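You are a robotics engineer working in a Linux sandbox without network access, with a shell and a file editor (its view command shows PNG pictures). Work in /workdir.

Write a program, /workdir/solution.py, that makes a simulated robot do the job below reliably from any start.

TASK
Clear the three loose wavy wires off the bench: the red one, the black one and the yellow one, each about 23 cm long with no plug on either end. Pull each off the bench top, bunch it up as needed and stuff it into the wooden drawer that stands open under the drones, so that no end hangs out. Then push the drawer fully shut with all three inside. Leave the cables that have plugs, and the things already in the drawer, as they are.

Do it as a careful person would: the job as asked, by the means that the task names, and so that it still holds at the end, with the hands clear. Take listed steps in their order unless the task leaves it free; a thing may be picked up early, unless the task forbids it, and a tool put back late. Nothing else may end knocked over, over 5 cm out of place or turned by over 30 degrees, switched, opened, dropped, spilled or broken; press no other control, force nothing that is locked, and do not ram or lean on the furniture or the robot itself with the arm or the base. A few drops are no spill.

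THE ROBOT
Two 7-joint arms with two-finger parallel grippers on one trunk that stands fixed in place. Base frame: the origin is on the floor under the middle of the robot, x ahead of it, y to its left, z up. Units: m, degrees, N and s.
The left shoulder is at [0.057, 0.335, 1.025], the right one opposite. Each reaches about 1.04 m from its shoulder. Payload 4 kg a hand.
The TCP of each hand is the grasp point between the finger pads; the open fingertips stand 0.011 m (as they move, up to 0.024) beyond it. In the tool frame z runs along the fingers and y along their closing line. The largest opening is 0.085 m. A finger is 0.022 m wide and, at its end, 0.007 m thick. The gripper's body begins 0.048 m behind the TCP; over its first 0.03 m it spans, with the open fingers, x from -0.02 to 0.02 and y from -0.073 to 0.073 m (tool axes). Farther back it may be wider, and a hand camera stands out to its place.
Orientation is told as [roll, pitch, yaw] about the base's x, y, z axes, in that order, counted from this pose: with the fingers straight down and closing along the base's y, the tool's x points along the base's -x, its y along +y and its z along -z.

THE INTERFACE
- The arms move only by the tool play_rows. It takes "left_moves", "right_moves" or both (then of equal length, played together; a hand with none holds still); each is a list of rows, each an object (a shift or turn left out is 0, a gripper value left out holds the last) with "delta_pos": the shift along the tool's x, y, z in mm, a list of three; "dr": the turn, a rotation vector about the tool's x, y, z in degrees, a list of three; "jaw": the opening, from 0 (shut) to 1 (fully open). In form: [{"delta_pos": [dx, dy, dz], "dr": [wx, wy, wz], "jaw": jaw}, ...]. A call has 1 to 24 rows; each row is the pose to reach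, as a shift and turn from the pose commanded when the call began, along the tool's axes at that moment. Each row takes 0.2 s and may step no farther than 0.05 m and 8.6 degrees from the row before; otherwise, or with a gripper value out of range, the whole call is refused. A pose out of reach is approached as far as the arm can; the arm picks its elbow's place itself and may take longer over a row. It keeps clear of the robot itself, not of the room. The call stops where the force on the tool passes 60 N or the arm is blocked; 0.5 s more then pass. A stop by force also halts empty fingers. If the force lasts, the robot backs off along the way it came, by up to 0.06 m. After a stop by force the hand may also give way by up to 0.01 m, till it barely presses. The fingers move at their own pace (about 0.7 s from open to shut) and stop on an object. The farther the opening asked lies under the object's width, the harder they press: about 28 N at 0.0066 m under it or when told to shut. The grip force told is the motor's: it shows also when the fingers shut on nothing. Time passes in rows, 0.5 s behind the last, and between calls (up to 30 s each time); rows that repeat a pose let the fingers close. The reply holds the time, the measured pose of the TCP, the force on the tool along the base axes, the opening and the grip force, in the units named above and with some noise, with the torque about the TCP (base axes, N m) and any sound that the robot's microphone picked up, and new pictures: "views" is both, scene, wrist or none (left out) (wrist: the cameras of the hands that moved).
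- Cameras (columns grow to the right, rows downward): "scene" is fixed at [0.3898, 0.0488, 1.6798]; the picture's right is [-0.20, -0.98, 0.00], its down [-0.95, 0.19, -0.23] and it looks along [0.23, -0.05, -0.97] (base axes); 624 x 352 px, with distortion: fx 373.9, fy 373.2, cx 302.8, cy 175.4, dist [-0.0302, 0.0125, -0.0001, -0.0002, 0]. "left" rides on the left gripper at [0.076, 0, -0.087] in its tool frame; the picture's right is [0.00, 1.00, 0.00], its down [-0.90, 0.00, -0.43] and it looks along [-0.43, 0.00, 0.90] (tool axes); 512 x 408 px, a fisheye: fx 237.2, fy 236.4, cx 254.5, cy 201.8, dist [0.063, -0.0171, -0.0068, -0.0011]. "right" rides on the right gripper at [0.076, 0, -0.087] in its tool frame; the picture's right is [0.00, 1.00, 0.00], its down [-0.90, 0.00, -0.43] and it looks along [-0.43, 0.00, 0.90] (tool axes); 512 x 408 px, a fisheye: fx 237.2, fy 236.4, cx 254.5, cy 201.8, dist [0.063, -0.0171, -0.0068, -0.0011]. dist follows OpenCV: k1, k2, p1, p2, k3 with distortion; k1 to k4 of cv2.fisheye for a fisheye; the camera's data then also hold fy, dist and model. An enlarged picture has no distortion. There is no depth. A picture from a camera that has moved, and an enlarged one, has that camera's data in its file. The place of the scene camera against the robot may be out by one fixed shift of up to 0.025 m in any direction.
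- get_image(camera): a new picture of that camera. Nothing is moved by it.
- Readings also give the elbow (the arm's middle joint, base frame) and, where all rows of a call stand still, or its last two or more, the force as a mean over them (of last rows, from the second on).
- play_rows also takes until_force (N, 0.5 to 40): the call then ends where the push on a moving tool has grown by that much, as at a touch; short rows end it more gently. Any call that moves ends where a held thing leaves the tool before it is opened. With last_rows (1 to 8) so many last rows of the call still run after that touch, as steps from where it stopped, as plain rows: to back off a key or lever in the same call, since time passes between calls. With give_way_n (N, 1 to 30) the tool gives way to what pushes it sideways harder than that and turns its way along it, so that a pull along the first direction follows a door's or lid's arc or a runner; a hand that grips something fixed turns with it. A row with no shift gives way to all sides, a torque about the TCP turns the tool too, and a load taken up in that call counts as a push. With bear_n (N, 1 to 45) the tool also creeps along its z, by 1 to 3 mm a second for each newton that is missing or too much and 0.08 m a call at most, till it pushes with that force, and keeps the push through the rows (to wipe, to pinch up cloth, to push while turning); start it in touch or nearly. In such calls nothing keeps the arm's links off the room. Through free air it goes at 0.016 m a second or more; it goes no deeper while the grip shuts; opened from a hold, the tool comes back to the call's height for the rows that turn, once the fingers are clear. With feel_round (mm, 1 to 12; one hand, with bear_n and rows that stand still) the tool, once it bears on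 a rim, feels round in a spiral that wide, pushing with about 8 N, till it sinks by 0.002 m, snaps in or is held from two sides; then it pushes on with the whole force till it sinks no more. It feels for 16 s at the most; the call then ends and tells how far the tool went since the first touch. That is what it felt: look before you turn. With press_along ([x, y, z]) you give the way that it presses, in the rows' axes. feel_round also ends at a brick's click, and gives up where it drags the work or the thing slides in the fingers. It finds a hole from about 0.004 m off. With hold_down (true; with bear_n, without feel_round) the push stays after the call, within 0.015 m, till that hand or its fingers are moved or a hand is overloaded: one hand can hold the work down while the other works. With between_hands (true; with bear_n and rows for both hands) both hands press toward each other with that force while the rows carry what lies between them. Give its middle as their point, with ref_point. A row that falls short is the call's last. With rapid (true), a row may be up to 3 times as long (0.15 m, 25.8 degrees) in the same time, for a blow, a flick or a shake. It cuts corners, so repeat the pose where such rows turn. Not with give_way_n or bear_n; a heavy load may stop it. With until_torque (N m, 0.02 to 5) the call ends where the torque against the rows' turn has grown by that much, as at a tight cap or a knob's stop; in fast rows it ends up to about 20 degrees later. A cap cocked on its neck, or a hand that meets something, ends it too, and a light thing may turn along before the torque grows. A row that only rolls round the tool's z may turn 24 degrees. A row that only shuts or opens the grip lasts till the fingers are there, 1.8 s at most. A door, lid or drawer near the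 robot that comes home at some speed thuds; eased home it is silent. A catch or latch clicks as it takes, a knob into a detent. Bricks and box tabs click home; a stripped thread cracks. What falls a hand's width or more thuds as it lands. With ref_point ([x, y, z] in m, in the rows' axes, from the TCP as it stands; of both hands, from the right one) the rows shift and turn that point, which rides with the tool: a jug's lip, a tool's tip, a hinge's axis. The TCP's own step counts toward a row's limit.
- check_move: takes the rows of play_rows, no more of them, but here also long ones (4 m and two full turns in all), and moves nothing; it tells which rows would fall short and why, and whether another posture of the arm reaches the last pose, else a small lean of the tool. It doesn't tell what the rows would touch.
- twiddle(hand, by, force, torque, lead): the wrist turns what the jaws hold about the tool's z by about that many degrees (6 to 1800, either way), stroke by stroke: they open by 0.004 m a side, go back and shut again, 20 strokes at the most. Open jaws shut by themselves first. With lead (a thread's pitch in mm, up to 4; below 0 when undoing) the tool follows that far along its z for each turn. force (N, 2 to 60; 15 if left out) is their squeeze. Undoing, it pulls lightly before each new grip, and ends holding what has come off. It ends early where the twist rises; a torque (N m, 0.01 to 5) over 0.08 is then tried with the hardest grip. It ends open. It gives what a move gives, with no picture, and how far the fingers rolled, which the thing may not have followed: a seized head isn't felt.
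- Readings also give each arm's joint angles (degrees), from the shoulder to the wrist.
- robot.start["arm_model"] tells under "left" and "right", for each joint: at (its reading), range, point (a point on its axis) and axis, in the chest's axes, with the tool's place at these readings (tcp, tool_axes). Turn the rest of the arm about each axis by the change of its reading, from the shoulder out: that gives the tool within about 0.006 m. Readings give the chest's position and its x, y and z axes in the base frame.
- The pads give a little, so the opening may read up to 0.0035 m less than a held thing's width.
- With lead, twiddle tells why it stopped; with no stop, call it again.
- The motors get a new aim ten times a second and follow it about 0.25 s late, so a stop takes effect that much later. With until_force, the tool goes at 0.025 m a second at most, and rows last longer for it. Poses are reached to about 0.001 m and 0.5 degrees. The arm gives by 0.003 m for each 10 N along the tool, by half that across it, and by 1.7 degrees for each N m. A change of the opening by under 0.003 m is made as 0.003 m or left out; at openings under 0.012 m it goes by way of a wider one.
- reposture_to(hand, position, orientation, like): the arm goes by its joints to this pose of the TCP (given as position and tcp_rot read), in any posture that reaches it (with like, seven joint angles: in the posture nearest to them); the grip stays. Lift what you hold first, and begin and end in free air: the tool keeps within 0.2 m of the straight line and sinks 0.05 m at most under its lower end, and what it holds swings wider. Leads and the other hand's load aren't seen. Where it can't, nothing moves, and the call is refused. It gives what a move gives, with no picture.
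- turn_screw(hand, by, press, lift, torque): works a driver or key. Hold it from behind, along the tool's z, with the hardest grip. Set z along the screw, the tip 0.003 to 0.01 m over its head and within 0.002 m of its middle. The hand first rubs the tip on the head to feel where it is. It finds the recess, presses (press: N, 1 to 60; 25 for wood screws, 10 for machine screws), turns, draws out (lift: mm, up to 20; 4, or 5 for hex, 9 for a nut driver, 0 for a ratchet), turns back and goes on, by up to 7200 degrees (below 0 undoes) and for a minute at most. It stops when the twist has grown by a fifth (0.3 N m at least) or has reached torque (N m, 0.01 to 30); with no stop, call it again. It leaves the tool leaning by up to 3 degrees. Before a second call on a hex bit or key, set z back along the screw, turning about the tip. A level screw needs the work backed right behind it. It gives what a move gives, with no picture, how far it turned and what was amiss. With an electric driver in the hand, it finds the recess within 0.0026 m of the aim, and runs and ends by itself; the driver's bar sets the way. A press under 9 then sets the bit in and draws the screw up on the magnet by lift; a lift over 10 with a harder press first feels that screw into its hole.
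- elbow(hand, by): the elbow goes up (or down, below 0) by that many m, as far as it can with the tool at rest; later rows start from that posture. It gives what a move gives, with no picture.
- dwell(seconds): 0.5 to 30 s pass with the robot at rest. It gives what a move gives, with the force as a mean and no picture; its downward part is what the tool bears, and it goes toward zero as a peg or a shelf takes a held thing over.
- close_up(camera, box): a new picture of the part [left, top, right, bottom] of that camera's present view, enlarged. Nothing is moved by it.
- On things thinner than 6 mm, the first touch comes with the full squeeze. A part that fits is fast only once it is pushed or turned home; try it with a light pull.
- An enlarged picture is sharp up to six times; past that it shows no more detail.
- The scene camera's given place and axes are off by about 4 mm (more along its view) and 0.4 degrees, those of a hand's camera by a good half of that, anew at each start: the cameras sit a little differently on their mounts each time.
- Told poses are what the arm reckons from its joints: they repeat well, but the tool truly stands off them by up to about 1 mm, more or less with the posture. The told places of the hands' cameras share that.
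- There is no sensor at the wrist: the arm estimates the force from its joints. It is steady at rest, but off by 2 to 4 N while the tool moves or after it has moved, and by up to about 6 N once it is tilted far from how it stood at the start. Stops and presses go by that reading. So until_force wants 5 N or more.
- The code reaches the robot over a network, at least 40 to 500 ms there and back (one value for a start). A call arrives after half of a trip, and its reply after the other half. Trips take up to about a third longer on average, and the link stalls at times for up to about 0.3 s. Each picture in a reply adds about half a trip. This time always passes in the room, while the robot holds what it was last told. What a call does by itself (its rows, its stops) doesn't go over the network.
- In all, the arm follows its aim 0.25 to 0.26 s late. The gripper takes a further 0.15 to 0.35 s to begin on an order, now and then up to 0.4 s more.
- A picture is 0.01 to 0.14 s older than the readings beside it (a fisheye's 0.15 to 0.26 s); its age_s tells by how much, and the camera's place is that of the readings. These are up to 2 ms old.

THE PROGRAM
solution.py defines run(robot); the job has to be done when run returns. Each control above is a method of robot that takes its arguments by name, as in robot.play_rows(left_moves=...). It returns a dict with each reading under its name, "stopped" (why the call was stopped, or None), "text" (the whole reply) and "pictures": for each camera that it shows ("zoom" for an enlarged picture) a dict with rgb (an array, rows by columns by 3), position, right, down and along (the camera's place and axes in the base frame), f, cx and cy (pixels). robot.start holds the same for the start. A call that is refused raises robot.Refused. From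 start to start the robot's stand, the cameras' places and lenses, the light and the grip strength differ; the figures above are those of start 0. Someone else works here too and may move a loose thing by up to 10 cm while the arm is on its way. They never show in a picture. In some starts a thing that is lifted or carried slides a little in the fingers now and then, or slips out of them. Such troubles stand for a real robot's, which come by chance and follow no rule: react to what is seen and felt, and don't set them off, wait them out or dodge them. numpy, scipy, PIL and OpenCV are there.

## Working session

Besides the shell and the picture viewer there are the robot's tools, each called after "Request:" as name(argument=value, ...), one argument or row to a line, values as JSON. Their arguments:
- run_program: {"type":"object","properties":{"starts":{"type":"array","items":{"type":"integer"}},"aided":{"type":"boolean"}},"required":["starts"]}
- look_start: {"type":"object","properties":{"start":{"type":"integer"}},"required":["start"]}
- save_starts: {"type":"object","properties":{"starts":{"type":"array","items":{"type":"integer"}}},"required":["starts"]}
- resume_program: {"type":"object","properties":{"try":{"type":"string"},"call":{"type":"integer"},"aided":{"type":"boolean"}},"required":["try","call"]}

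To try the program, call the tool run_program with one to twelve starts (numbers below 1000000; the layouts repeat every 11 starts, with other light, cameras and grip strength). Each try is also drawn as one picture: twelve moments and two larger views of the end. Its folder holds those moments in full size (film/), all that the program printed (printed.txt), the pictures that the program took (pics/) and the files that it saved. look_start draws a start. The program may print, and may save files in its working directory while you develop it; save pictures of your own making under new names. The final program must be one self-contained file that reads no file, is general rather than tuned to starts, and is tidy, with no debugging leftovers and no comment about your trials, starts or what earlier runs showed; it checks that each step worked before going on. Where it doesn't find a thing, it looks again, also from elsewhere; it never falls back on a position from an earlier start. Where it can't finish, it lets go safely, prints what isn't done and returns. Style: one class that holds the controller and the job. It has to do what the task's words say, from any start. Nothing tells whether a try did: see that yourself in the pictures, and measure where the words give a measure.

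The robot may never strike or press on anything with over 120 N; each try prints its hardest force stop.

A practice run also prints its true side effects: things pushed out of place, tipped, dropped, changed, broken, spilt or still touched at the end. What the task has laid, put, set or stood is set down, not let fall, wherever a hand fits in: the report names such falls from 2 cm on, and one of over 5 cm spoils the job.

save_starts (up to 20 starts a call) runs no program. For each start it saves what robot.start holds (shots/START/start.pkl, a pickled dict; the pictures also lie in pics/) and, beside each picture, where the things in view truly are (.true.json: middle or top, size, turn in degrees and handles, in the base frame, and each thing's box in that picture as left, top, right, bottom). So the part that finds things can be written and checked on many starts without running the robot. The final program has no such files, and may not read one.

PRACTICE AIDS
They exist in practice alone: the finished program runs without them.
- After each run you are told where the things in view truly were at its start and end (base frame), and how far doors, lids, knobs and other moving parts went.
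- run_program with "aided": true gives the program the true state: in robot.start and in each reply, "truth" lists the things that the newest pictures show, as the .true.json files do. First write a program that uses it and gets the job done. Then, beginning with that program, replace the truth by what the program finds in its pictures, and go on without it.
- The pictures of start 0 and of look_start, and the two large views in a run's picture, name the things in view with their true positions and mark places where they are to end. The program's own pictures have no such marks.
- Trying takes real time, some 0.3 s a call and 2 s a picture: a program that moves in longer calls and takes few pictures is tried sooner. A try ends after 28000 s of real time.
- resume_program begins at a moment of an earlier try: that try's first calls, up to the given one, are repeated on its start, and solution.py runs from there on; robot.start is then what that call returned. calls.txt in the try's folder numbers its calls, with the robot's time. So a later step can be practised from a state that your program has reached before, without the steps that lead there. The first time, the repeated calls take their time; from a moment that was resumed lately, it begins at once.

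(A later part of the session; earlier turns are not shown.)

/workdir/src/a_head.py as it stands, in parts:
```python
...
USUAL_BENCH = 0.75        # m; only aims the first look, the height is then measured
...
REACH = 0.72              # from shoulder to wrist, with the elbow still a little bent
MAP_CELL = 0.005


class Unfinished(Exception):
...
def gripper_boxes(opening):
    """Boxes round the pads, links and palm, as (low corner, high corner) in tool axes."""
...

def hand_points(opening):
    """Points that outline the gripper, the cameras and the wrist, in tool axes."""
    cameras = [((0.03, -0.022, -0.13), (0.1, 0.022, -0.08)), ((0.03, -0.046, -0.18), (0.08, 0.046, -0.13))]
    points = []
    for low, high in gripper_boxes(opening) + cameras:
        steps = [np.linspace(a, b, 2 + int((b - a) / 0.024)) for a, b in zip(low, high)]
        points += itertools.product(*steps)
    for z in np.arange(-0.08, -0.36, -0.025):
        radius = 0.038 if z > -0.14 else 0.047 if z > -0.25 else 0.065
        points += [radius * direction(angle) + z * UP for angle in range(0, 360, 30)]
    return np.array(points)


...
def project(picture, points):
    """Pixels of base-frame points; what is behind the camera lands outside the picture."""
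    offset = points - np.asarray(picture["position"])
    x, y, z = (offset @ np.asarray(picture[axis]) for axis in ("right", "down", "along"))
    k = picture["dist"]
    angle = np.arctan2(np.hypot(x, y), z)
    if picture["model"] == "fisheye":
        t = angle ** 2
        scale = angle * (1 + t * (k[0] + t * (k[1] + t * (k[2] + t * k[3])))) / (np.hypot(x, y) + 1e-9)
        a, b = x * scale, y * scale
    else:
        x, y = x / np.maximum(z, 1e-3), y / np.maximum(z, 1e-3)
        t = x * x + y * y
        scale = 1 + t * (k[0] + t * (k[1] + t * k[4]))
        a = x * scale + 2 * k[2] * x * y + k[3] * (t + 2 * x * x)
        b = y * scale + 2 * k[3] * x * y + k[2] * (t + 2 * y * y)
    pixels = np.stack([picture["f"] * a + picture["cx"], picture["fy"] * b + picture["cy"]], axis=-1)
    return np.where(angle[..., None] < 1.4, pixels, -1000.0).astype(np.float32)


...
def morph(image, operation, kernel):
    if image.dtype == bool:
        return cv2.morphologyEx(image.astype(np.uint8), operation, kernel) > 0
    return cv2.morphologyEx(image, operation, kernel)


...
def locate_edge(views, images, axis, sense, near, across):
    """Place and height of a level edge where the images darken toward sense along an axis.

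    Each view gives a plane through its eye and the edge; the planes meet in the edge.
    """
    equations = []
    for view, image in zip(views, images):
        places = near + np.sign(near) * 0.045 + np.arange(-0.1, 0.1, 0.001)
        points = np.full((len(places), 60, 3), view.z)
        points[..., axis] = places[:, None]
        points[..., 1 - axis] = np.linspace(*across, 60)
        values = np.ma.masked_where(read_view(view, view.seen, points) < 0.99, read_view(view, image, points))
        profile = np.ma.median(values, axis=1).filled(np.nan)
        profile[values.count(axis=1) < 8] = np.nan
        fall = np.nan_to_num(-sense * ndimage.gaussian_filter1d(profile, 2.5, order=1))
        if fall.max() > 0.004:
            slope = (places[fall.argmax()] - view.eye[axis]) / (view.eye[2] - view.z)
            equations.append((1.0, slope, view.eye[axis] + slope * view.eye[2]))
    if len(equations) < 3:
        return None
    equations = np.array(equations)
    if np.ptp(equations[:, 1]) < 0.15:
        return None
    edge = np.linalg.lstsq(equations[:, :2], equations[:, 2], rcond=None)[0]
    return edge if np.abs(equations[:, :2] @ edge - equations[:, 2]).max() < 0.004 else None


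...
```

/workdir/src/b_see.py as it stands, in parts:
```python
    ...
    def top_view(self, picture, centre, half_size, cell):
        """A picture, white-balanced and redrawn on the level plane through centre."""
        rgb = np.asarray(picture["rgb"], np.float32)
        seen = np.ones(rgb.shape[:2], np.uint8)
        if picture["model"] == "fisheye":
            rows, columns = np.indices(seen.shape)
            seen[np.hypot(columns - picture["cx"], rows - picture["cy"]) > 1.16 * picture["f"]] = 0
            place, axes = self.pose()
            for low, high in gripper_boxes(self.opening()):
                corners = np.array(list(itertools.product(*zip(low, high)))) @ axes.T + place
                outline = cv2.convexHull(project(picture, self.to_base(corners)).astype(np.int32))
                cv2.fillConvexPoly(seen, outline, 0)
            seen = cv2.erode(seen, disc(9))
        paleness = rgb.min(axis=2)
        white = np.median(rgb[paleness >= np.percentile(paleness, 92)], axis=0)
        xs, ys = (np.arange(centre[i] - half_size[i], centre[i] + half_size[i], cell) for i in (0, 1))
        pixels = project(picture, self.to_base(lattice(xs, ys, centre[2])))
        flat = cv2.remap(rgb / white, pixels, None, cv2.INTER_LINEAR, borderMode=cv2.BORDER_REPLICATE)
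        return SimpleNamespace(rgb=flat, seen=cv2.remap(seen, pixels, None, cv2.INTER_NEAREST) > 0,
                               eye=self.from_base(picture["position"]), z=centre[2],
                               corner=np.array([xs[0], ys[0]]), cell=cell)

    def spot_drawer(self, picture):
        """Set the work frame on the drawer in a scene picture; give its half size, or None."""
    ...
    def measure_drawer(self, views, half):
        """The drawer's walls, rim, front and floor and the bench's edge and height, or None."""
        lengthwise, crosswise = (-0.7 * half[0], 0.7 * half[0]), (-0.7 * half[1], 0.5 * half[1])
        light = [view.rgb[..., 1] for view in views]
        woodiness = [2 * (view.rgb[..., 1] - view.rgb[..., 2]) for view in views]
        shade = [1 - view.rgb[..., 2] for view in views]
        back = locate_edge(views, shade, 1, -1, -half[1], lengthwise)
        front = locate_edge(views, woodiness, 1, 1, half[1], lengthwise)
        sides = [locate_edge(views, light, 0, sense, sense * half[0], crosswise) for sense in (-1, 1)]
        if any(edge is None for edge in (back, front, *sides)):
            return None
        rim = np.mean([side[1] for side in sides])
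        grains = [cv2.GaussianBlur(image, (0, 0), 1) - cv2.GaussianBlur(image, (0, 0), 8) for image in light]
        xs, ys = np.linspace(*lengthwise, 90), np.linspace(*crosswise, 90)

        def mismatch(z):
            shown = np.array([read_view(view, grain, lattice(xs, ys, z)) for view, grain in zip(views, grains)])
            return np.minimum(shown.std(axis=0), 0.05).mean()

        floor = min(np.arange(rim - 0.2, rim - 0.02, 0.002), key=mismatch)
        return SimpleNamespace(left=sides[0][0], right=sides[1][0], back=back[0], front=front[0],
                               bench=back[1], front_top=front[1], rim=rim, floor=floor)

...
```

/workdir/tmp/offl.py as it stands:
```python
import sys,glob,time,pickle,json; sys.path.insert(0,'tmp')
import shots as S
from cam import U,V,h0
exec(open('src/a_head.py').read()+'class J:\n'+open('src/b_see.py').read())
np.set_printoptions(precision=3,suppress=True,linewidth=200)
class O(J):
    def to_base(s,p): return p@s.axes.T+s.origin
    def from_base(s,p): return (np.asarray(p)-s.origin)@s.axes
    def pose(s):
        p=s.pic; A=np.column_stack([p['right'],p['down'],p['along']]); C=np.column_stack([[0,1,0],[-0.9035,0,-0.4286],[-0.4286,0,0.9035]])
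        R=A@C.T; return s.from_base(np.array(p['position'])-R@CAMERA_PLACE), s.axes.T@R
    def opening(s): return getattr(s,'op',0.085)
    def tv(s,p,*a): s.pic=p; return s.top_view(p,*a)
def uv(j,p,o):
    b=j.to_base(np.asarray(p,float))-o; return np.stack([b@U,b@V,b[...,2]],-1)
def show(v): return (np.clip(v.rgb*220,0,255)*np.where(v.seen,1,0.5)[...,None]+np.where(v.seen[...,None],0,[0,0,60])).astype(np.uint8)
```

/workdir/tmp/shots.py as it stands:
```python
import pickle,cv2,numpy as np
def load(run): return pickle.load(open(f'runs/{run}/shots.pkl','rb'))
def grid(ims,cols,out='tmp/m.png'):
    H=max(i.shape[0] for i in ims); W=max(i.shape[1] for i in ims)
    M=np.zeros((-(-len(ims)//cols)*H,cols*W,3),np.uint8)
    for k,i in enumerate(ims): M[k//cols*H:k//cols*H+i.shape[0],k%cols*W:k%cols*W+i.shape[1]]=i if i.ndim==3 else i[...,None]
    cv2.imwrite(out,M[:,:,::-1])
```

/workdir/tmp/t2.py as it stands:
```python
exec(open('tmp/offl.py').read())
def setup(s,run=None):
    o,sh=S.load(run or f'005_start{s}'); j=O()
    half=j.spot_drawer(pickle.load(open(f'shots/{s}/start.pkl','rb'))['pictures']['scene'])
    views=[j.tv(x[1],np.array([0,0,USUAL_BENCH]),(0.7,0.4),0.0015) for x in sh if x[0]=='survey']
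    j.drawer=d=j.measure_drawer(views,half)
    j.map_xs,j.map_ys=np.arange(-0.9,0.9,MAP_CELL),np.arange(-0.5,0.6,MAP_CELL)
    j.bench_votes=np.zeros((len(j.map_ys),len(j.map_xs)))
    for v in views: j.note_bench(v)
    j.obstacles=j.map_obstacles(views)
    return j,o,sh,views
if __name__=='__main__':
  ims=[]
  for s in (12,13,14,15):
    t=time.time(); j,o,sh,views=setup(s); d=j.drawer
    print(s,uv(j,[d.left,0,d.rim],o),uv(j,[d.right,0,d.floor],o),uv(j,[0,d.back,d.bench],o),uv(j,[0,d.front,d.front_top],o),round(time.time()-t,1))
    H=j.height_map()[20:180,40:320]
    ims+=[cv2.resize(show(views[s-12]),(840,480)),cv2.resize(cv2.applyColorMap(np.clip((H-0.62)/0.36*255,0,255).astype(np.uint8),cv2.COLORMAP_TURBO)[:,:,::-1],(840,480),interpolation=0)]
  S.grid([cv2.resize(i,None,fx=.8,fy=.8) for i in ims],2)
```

```bash
cd /workdir; cat tmp/base.py; echo ------; cat tmp/aided.py; echo -----; cat solution.py | tail -n +60
```

```text
import numpy as np, cv2
from scipy.spatial.transform import Rotation as Rot
np.set_printoptions(precision=4,suppress=True,linewidth=200)
R0=np.diag([-1.,1,-1])
U=np.array([1,1,0])/2**.5; V=np.array([-1,1,0])/2**.5; Z=np.array([0,0,1.])
def lean(h,t,roll=0):
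    h,t=np.radians([h,t])
    z=np.array([np.sin(t)*np.cos(h),np.sin(t)*np.sin(h),-np.cos(t)]); x=np.array([np.cos(t)*np.cos(h),np.cos(t)*np.sin(h),np.sin(t)])
    return np.column_stack([x,np.cross(z,x),z])@Rot.from_euler('z',roll,degrees=True).as_matrix()
class B:
    def __init__(s,robot):
        s.r=robot; s.last=robot.start
    def pose(s,hand='left'):
        return np.array(s.last[hand+'_position']), Rot.from_euler('xyz',s.last[hand+'_tcp_rot'],degrees=True).as_matrix()@R0
    def go(s,p=None,R=None,jaw=None,step=0.03,turn=7,hand='left',hold=0,**kw):
        p0,Rs=s.pose(hand)
        p=p0 if p is None else np.array(p); R=Rs if R is None else R
        while True:
            p0,Rs=s.pose(hand)
            d=Rs.T@(p-p0); w=Rot.from_matrix(Rs.T@R).as_rotvec(degrees=True)
            n=int(max(1,np.ceil(np.linalg.norm(d)/step),np.ceil(np.linalg.norm(w)/turn)))
            rows=[dict(delta_pos=list(map(float,d*1000*min(i,n)/n)),dr=list(map(float,w*min(i,n)/n))) for i in range(1,n+1+hold)][:24]
            if jaw is not None:
                for r in rows: r['jaw']=jaw
            k=dict(kw)
            if n>24: k.pop('views',None)
            s.last=s.r.play_rows(**{hand+'_moves':rows},**k)
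            if n<=24 or s.last['stopped']: break
        q,Q=s.pose(hand)
        print('t',s.last['time'],'at',q,'err',(q-p)*1000,round(np.degrees(Rot.from_matrix(Q.T@R).magnitude()),1),'F',s.last[hand+'_contact_force'],'w',s.last[hand+'_gripper_width'],s.last[hand+'_grip_force'],'j',s.last[hand+'_joint angles'],'stop',s.last['stopped'])
        return s.last
------
from scipy import ndimage as ndi
from scipy.sparse import csr_matrix
from scipy.sparse.csgraph import dijkstra
def project(p, X):
    d=np.asarray(X,float)-np.array(p['position'])
    x=d@np.array(p['right']); y=d@np.array(p['down']); z=d@np.array(p['along'])
    k=p.get('dist'); fy=p.get('fy',p['f'])
    r=np.hypot(x,y)+1e-12; th=np.arctan2(r,z); t2=th*th
    s=th*(1+t2*(k[0]+t2*(k[1]+t2*(k[2]+t2*k[3]))))/r
    return np.stack([p['f']*x*s+p['cx'],fy*y*s+p['cy']],-1)
def find(pic,col,c,zb=0.762):
    g=np.arange(-0.25,0.25,0.001)
    X=np.stack([c[0]+g[None,:]+0*g[:,None],c[1]+g[:,None]+0*g[None,:],np.full((500,500),zb)],-1)
    m=project(pic,X).astype(np.float32)
    im=cv2.remap(pic['rgb'],m[...,0],m[...,1],cv2.INTER_LINEAR)
    bg=cv2.medianBlur(im,21).astype(float)+8; d=np.log(bg)-np.log(im+8.)
    ok=bg.min(2)>110
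    r,gg,b=d[...,0],d[...,1],d[...,2]
    mask={'red':(gg>0.35)&(r<0.62*gg),'yellow':(b>0.35)&(gg<0.55*b),'black':(gg>0.4)&(r>0.75*gg)&(gg>0.7*b)}[col]&ok
    lab,n=ndi.label(ndi.binary_dilation(mask,iterations=2),np.ones((3,3)))
    best=None
    for i in range(1,n+1):
        pts=X[(lab==i)&mask]
        if len(pts)<150: continue
        e=np.linalg.norm(pts.mean(0)[:2]-c[:2])
        if best is None or e<best[0]: best=(e,pts)
    if best is None: return None
    pts=best[1]; mu=pts.mean(0); a=np.linalg.svd(pts-mu,full_matrices=False)[2][0]; a=a*np.sign(a@U)
    t=(pts-mu)@a
    cur=np.array([pts[np.abs(t-x)<0.003].mean(0) for x in np.arange(t.min()+0.001,t.max(),0.004) if (np.abs(t-x)<0.003).any()])
    return cur
SH=np.array([0.057,0.335,1.025])
def tcp_for(g,R): return g-0.0235*R[:,2]+0.011*R[:,0]
def choose(cur):
    s=np.r_[0,np.cumsum(np.linalg.norm(np.diff(cur,axis=0),axis=1))]; best=None
    for i in range(3,len(cur)-3):
        t=cur[i+2]-cur[i-2]; h0=np.degrees(np.arctan2(t[1],t[0]))
        for dh in range(-40,41,5):
            for tilt in range(30,66,5):
                R=lean(h0+dh,tilt); p=tcp_for(cur[i]-[0,0,0.002],R)
                if np.linalg.norm(p-0.3095*R[:,2]-SH)>0.718: continue
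                cost=abs(s[i]-s[-1]/2)/0.02+(dh/15)**2+(tilt-30)/20
                if best is None or cost<best[0]: best=(cost,p,h0+dh,tilt,s[i],s[-1],dh)
    return best
def run(robot):
    b=B(robot)
    T={}
    def upd(r,show=None):
        for t in r.get('truth',[]) or []:
            T[t['name']]=t
            if show and show in t['name'] and 'spare' in t['name']:
                print('   TRUTH',t['name'],uv(t['centre']),[uv(c).round(3).tolist() for c in t['corners']],t['top_z'])
    upd(robot.start)
    dr=T['lead drawer']; o=np.array(dr['handles'][0])-V*dr['now']; o[2]=0
    P=lambda u,v,z:o+u*U+v*V+z*Z
    uv=lambda p:np.array([(p-o)@U,(p-o)@V,p[2]])
    def go(*a,show=None,**k):
        r=b.go(*a,**k); upd(r,show)
        extra=[l for l in r['text'].split('\n') if not l.startswith(('left','right','chest','time','stopped in','truth'))]
        if extra: print('   TEXT',str(extra)[:300])
        return r
    p,R=b.pose()
    go([p[0],p[1],max(p[2],1.0)],Rot.from_euler('z',100,degrees=True).as_matrix()@R)
    go(P(0.02,0.2,0.9),lean(-30,25),views='wrist')
    go(P(0.02,0.12,0.88),lean(-30,25),views='wrist')
    go(P(0.12,0.18,0.9),lean(-30,25),views='wrist')
    for k,col in enumerate(['red','black','yellow']):
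      for attempt in range(3):
        print('====',col)
        r=go(P(0.3,0.19,0.89),lean(0,40),jaw=1,views='both',show=col)
        c=np.array(T[f'spare {col} lead']['centre'])
        cur=find(r['pictures']['left'],col,c)
        if cur is None: print('not found'); break
        g=choose(cur); print(g)
        if g is None: break
        _,p,h,tilt,_,_,_=g
        R=lean(h,tilt)
        r=go(p+[0,0,0.05],R,jaw=0.35,views='wrist',show=col)
        c2=np.array(T[f'spare {col} lead']['centre'])
        if np.linalg.norm(c2-c)>0.005: print('MOVED',uv(c),uv(c2)); continue
        go(p+[0,0,0.008],R,step=0.015)
        r=go(p-[0,0,0.012],R,step=0.002,until_force=6,views='wrist',show=col)
        c2=np.array(T[f'spare {col} lead']['centre'])
        if np.linalg.norm(c2-c)>0.005: print('MOVED late',uv(c),uv(c2)); go(p+[0,0,0.05],R); continue
        go(jaw=0,hold=1,views='wrist',show=col)
        p,R=b.pose()
        r=go(p+[0,0,0.06],step=0.015,views='both',show=col)
        if r['left_gripper_width']<0.0008: print('LOST'); continue
        R=lean(10,40)
        lost=False
        for q in (P(0.25,0.11,0.845),P(0.03,0.08,0.845),P(0.03,0.08,0.75),P(0.03,0.08,0.68)):
            r=go(q,R,step=0.02,views='both',show=col)
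            if r['stopped'] or r['left_gripper_width']<0.0008: lost=True; break
        if lost:
            print('LOST'); p,R=b.pose(); go([p[0],p[1],0.86],R,views='both',show=col)
            if uv(np.array(T[f'spare {col} lead']['centre']))[0]>0.28: continue
            break
        go(P(0.03,0.08,0.645),R,step=0.003,until_force=6,views='wrist',show=col)
        p,R=b.pose()
        go(p+[0,0,0.003],R)
        go(jaw=0.25,hold=1,views='wrist',show=col)
        go(P(0.03,0.1,0.86),R,views='both',show=col)
        break
    go(P(0.02,0.12,0.88),lean(-30,25),jaw=1,views='both',show='spare')
    go(P(0.07,0.33,0.86),lean(-45,40),jaw=0,views='wrist')
    R=lean(-45,50)
    go(P(0.06,0.33,0.71),R,views='wrist')
    go(P(0.06,0.28,0.71),R,step=0.004,until_force=6,views='wrist')
    go(P(0.06,0.03,0.71),R,step=0.015,views='wrist')
    go(P(0.06,-0.03,0.71),R,step=0.004,until_force=25,views='both')
    print(uv(b.pose()[0]),T['lead drawer'])
    go(P(0.06,0.12,0.74),R,views='both')
    go(P(0.06,0.2,0.88),lean(-45,30),views='both',show='spare')
-----
    t=(pts-mu)@a
    cur=np.array([pts[np.abs(t-x)<0.003].mean(0) for x in np.arange(t.min()+0.001,t.max(),0.004) if (np.abs(t-x)<0.003).any()])
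    return cur
SH=np.array([0.057,0.335,1.025])
def tcp_for(g,R): return g-0.0235*R[:,2]+0.011*R[:,0]
def choose(cur):
    s=np.r_[0,np.cumsum(np.linalg.norm(np.diff(cur,axis=0),axis=1))]; best=None
    for i in range(3,len(cur)-3):
        t=cur[i+2]-cur[i-2]; h0=np.degrees(np.arctan2(t[1],t[0]))
        for dh in range(-40,41,5):
            for tilt in range(30,66,5):
                R=lean(h0+dh,tilt); p=tcp_for(cur[i]-[0,0,0.002],R)
                if np.linalg.norm(p-0.3095*R[:,2]-SH)>0.718: continue
                cost=abs(s[i]-s[-1]/2)/0.02+(dh/15)**2+(tilt-30)/20
                if best is None or cost<best[0]: best=(cost,p,h0+dh,tilt,s[i],s[-1],dh)
    return best
def run(robot):
    b=B(robot)
    T={}
    def upd(r,show=None):
        for t in r.get('truth',[]) or []:
            T[t['name']]=t
            if show and show in t['name'] and 'spare' in t['name']:
                print('   TRUTH',t['name'],uv(t['centre']),[uv(c).round(3).tolist() for c in t['corners']],t['top_z'])
    upd(robot.start)
    dr=T['lead drawer']; o=np.array(dr['handles'][0])-V*dr['now']; o[2]=0
    P=lambda u,v,z:o+u*U+v*V+z*Z
    uv=lambda p:np.array([(p-o)@U,(p-o)@V,p[2]])
    def go(*a,show=None,**k):
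        r=b.go(*a,**k); upd(r,show)
        extra=[l for l in r['text'].split('\n') if not l.startswith(('left','right','chest','time','stopped in','truth'))]
        if extra: print('   TEXT',str(extra)[:300])
        return r
    import json,builtins
    log=open('log.txt','w')
    globals()['print']=lambda *a,**k: builtins.print(*a,file=log,flush=True)
    def station(name,target,tilt0):
        h=np.degrees(np.arctan2(*(target-SH)[1::-1]))
        for tilt in range(tilt0,60,5):
            R=lean(h,tilt); al=R@np.array([-0.43,0,0.903])
            cam=target-al*((target[2]-1.01)/al[2]); p=cam-R@np.array([0.076,0,-0.087])
            if np.linalg.norm(p-0.3095*R[:,2]-SH)<0.70: break
        f=np.array([np.cos(np.radians(h)),np.sin(np.radians(h)),0]); l=np.cross(Z,f)
        for d in (-0.07*f-0.045*l,0*f,-0.07*f+0.045*l):
            r=go(p+d,R,jaw=1,views='wrist',show='spare')
            shots.append((name,r['pictures']['left'],{k:v for k,v in T.items() if 'spare' in k}))
    shots=[]
    b.go([0.38,-0.34,1.08],hand='right')
    p,R=b.pose()
    go([p[0],p[1],max(p[2],1.0)],Rot.from_euler('z',100,degrees=True).as_matrix()@R)
    for q in ((-0.14,0.26),(-0.14,0.14),(0.06,0.14),(0.06,0.26)):
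        r=go(P(*q,1.0),lean(-45,25),views='wrist'); shots.append(('survey',r['pictures']['left'],{}))
    station('drawer0',P(0.02,0.07,0.64),35)
    seed=int(robot.start['left_position'][0]*1e4+robot.start['right_position'][2]*1e4)
    rng=np.random.default_rng(seed)
    for k,col in enumerate(['red','black','yellow']):
        station('wing%d'%k,P(0.4,0.13,0.76),30)
        r=b.last
        c=np.array(T[f'spare {col} lead']['centre'])
        cur=find(shots[-2][1],col,c)
        if cur is None: continue
        _,p,h,tilt,_,_,_=choose(cur)
        R=lean(h,tilt)
        r=go(p+[0,0,0.05],R,jaw=0.35,views='wrist',show=col); shots.append(('hover%d'%k,r['pictures']['left'],{}))
        go(p+[0,0,0.008],R,step=0.015)
        r=go(p-[0,0,0.012],R,step=0.002,until_force=6,views='wrist'); shots.append(('touch%d'%k,r['pictures']['left'],{}))
        go(jaw=0,hold=1)
        p,R=b.pose()
        r=go(p+[0,0,0.06],step=0.015,views='wrist',show=col); shots.append(('held%d'%k,r['pictures']['left'],{}))
        R=lean(15,45)
        go(P(0.27,0.11,0.845),R,step=0.02)
        u=[0.03,rng.uniform(0.1,0.25),rng.uniform(0.1,0.25)][(k+seed)%3]
        go(P(u,0.08+(u-0.03)/8,0.845),R,step=0.02,show=col)
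        r=go(jaw=0.2,hold=3,views='wrist')
        builtins.print(col,'dropped at',round(u,3),r['text'].split('\n')[-1][:40])
        go(b.pose()[0]+[0,0,0.04])
        station('gap%d'%k,P(0.17,0.1,0.72),30)
        station('drawer%d'%(k+1),P(0.02,0.07,0.64),35)
        robot.elbow(hand='left',by=0.1); b.last=robot.dwell(seconds=0.5)
    import pickle; pickle.dump((o,shots),open('shots.pkl','wb'))
```

```bash
cd /workdir; cat > tmp/t3.py <<'EOF'
exec(open('tmp/offl.py').read())
s=int(sys.argv[1])
o,sh=S.load(f'005_start{s}'); j=O()
half=j.spot_drawer(pickle.load(open(f'shots/{s}/start.pkl','rb'))['pictures']['scene'])
print(half, uv(j,[0,0,0],o))
views=[j.tv(x[1],np.array([0,0,USUAL_BENCH]),(0.45,0.3),0.0015) for x in sh if x[0]=='survey']
for v in views: print(v.eye)
S.grid([show(v) for v in views],2)
EOF
python3 tmp/t3.py 12
```

```text
[0.23  0.161] [-0.044  0.122  0.   ]
[-0.097  0.107  1.111]
[-0.097 -0.012  1.11 ]
[ 0.103 -0.013  1.111]
[0.103 0.106 1.111]
```

View /workdir/tmp/m.png

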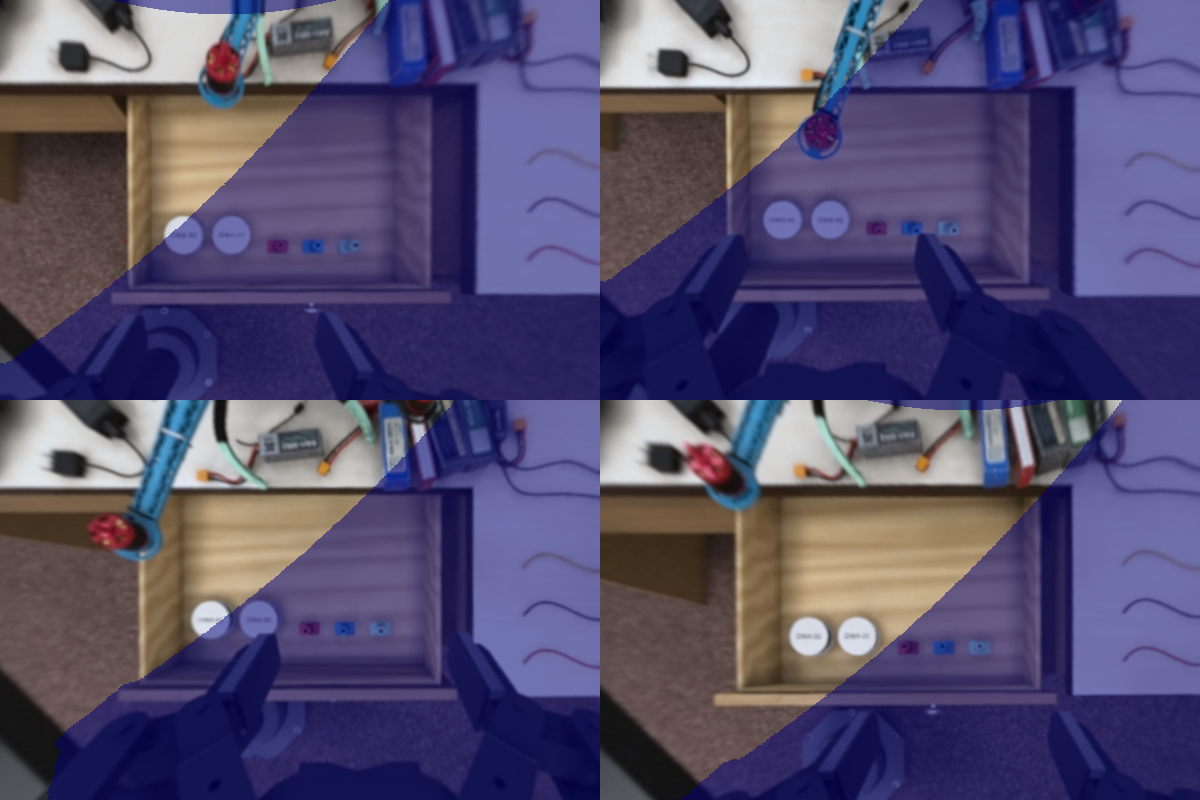

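```bash
cd /workdir; python3 - <<'EOF'
s=open('src/b_see.py').read()
s=s.replace('''            for low, high in gripper_boxes(self.opening()):
                corners = np.array(list(itertools.product(*zip(low, high)))) @ axes.T + place
                outline = cv2.convexHull(project(picture, self.to_base(corners)).astype(np.int32))
                cv2.fillConvexPoly(seen, outline, 0)
''','''            for box in gripper_boxes(self.opening()):
                pixels = project(picture, self.to_base(box_points(*box) @ axes.T + place))
                cv2.fillConvexPoly(seen, cv2.convexHull(pixels[pixels[:, 0] > OFF_PICTURE].astype(np.int32)), 0)
''')
open('src/b_see.py','w').write(s)
s=open('src/a_head.py').read()
s=s.replace('''def hand_points(opening):''','''def box_points(low, high):
    steps = [np.linspace(a, b, 2 + int((b - a) / 0.024)) for a, b in zip(low, high)]
    return np.array(list(itertools.product(*steps)))


def hand_points(opening):''')
s=s.replace('''    points = []
    for low, high in gripper_boxes(opening) + cameras:
        steps = [np.linspace(a, b, 2 + int((b - a) / 0.024)) for a, b in zip(low, high)]
        points += itertools.product(*steps)
''','''    points = [point for box in gripper_boxes(opening) + cameras for point in box_points(*box)]
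''')
s=s.replace("pixels, -1000.0)","pixels, OFF_PICTURE)")
s=s.replace("MAP_CELL = 0.005\n","MAP_CELL = 0.005\nOFF_PICTURE = -1000.0\n")
open('src/a_head.py','w').write(s)
EOF
python3 tmp/t3.py 12 && cp tmp/m.png tmp/a.png; python3 tmp/t2.py
```

```text
[0.23  0.161] [-0.044  0.122  0.   ]
[-0.097  0.107  1.111]
[-0.097 -0.012  1.11 ]
[ 0.103 -0.013  1.111]
[0.103 0.106 1.111]
12 [-0.317  0.12   0.719] [0.176 0.124 0.641] [-0.042 -0.042  0.763] [-0.045  0.281  0.733] 2.5
13 [-0.309  0.105  0.717] [0.181 0.107 0.623] [-0.012 -0.047  0.747] [-0.013  0.283  0.721] 2.7Traceback (most recent call last):
  File "/workdir/tmp/t2.py", line 15, in <module>
    t=time.time(); j,o,sh,views=setup(s); d=j.drawer
                                ~~~~~^^^
  File "/workdir/tmp/t2.py", line 9, in setup
    for v in views: j.note_bench(v)
                    ~~~~~~~~~~~~^^^
  File "<string>", line 377, in note_bench
AttributeError: 'NoneType' object has no attribute 'bench'
```

```bash
cd /workdir; python3 tmp/t3.py 14
```

```text
[0.21  0.138] [-0.032  0.088  0.   ]
[-0.108  0.141  1.111]
[-0.108  0.021  1.11 ]
[0.092 0.021 1.111]
[0.093 0.142 1.111]
```

View /workdir/tmp/m.png

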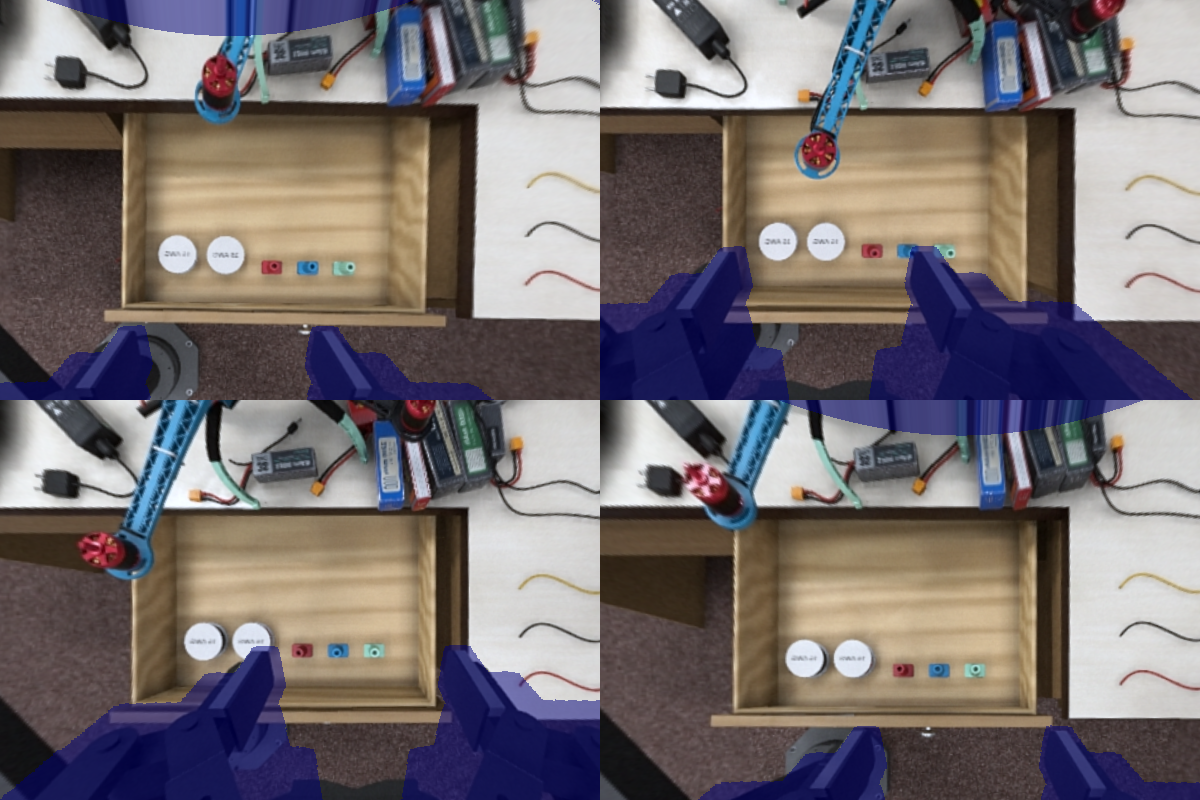

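```bash
cd /workdir; cat > tmp/t4.py <<'EOF'
src=open('src/a_head.py').read().replace("    return edge if np.abs","    print('  edge',axis,sense,edge,(equations[:,:2]@edge-equations[:,2])*1000,equations[:,1])\n    return edge if np.abs")
exec(open('tmp/offl.py').read().replace("open('src/a_head.py').read()","src"))
for s in (12,13,14,15):
    o,sh=S.load(f'005_start{s}'); j=O()
    half=j.spot_drawer(pickle.load(open(f'shots/{s}/start.pkl','rb'))['pictures']['scene'])
    views=[j.tv(x[1],np.array([0,0,USUAL_BENCH]),(0.7,0.4),0.0015) for x in sh if x[0]=='survey']
    print(s,[x[1].get('age_s') for x in sh[:4]],sh[0][1]['f'],j.measure_drawer(views,half))
EOF
python3 tmp/t4.py
```

```text
  edge 1 -1 [-0.164  0.763] [ 0.928  0.47  -0.438 -0.961] [-0.782 -0.439 -0.432 -0.774]
  edge 1 1 [0.159 0.733] [ 1.053 -0.486  0.511 -1.078] [0.133 0.453 0.454 0.14 ]
  edge 0 -1 [-0.273  0.72 ] [-1.054  1.125 -2.703  2.633] [-0.449 -0.454 -0.957 -0.968]
  edge 0 1 [0.22  0.719] [-1.03   1.034 -0.008  0.004] [0.81  0.808 0.298 0.298]
12 [0.191, 0.212, 0.197, 0.208] 237.2 namespace(left=np.float64(-0.27334817905482595), right=np.float64(0.22007460776721705), back=np.float64(-0.16393105892588605), front=np.float64(0.15856920199579125), bench=np.float64(0.763249887397392), front_top=np.float64(0.7327216154099827), rim=np.float64(0.7192342099530289), floor=np.float64(0.641234209953029))
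  edge 1 -1 [-0.153  0.747] [ 0.003 -1.     1.006 -0.009] [-0.762 -0.427 -0.429 -0.758]
  edge 1 1 [0.177 0.721] [ 0.006 -1.081  1.103 -0.028] [0.138 0.453 0.446 0.139]
  edge 0 -1 [-0.296  0.719] [-0.532  0.553  1.578 -1.598] [-0.431 -0.434 -0.945 -0.939]
  edge 0 1 [0.193 0.715] [-0.516  0.518  0.507 -0.508] [0.812 0.811 0.302 0.303]
13 [0.199, 0.21, 0.206, 0.212] 237.2 namespace(left=np.float64(-0.2961429164818876), right=np.float64(0.1932856253882949), back=np.float64(-0.153277211733851), front=np.float64(0.17700211422519466), bench=np.float64(0.7470096487327702), front_top=np.float64(0.7211040495712495), rim=np.float64(0.7166491840866976), floor=np.float64(0.6226491840866977))
  edge 1 -1 [-0.131  0.766] [ 3.718 -0.379  0.606 -3.945] [-0.801 -0.442 -0.443 -0.781]
  edge 1 1 [0.133 0.881] [-36.899   8.067   8.051  20.781] [ 0.125  0.452  0.452 -0.13 ]
  edge 0 -1 [-0.28  0.72] [ 0.027 -0.007  1.584 -1.603] [-0.442 -0.441 -0.956 -0.95 ]
  edge 0 1 [0.212 0.724] [-1.027  1.033  0.51  -0.516] [0.828 0.826 0.308 0.309]
14 [0.221, 0.207, 0.214, 0.203] 237.2 None
  edge 1 -1 [-0.127  0.75 ] [-1.047  2.044 -1.951  0.954] [-0.772 -0.446 -0.43  -0.77 ]
  edge 1 1 [0.143 0.883] [-40.981  10.623   8.255  22.103] [ 0.138  0.444  0.449 -0.125]
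  edge 0 -1 [-0.286  0.717] [-0.53   0.526  0.348 -0.344] [-0.438 -0.44  -0.942 -0.952]
  edge 0 1 [0.208 0.716] [ 0.086 -0.083  0.536 -0.539] [0.812 0.817 0.302 0.304]
15 [0.23, 0.225, 0.217, 0.207] 237.2 None
```

```bash
cd /workdir; python3 - <<'EOF'
s=open('src/b_see.py').read()
s=s.replace('''        woodiness = [2 * (view.rgb[..., 1] - view.rgb[..., 2]) for view in views]
''','''        woodiness = [morph(2 * (view.rgb[..., 1] - view.rgb[..., 2]), cv2.MORPH_CLOSE,
                           np.ones((1, int(0.08 / view.cell)), np.uint8)) for view in views]
''')
open('src/b_see.py','w').write(s)
EOF
python3 tmp/t4.py | grep -v "edge 0" | cut -c1-120; python3 tmp/t2.py
```

```text
  edge 1 -1 [-0.164  0.763] [ 0.928  0.47  -0.438 -0.961] [-0.782 -0.439 -0.432 -0.774]
  edge 1 1 [0.159 0.733] [ 1.053 -0.486  0.511 -1.078] [0.133 0.453 0.454 0.14 ]
12 [0.191, 0.212, 0.197, 0.208] 237.2 namespace(left=np.float64(-0.27334817905482595), right=np.float64(0.22007460776721
  edge 1 -1 [-0.153  0.747] [ 0.003 -1.     1.006 -0.009] [-0.762 -0.427 -0.429 -0.758]
  edge 1 1 [0.177 0.721] [ 0.006 -1.081  1.103 -0.028] [0.138 0.453 0.446 0.139]
13 [0.199, 0.21, 0.206, 0.212] 237.2 namespace(left=np.float64(-0.2961429164818876), right=np.float64(0.1932856253882949
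  edge 1 -1 [-0.131  0.766] [ 3.718 -0.379  0.606 -3.945] [-0.801 -0.442 -0.443 -0.781]
  edge 1 1 [0.19  0.738] [ 2.027  0.028  0.03  -2.085] [0.125 0.452 0.452 0.134]
14 [0.221, 0.207, 0.214, 0.203] 237.2 namespace(left=np.float64(-0.2804013841912743), right=np.float64(0.211580866961083
  edge 1 -1 [-0.127  0.75 ] [-1.047  2.044 -1.951  0.954] [-0.772 -0.446 -0.43  -0.77 ]
  edge 1 1 [0.205 0.722] [-0.953  1.572 -1.56   0.941] [0.138 0.444 0.449 0.142]
15 [0.23, 0.225, 0.217, 0.207] 237.2 namespace(left=np.float64(-0.2859135020145092), right=np.float64(0.2075741664330268
12 [-0.317  0.12   0.719] [0.176 0.124 0.641] [-0.042 -0.042  0.763] [-0.045  0.281  0.733] 1.5
13 [-0.309  0.105  0.717] [0.181 0.107 0.623] [-0.012 -0.047  0.747] [-0.013  0.283  0.721] 1.7
14 [-0.313  0.088  0.722] [0.179 0.088 0.642] [-0.032 -0.043  0.766] [-0.033  0.277  0.738] 1.5
15 [-0.312  0.074  0.716] [0.182 0.079 0.624] [-0.025 -0.05   0.75 ] [-0.028  0.282  0.722] 1.4
```

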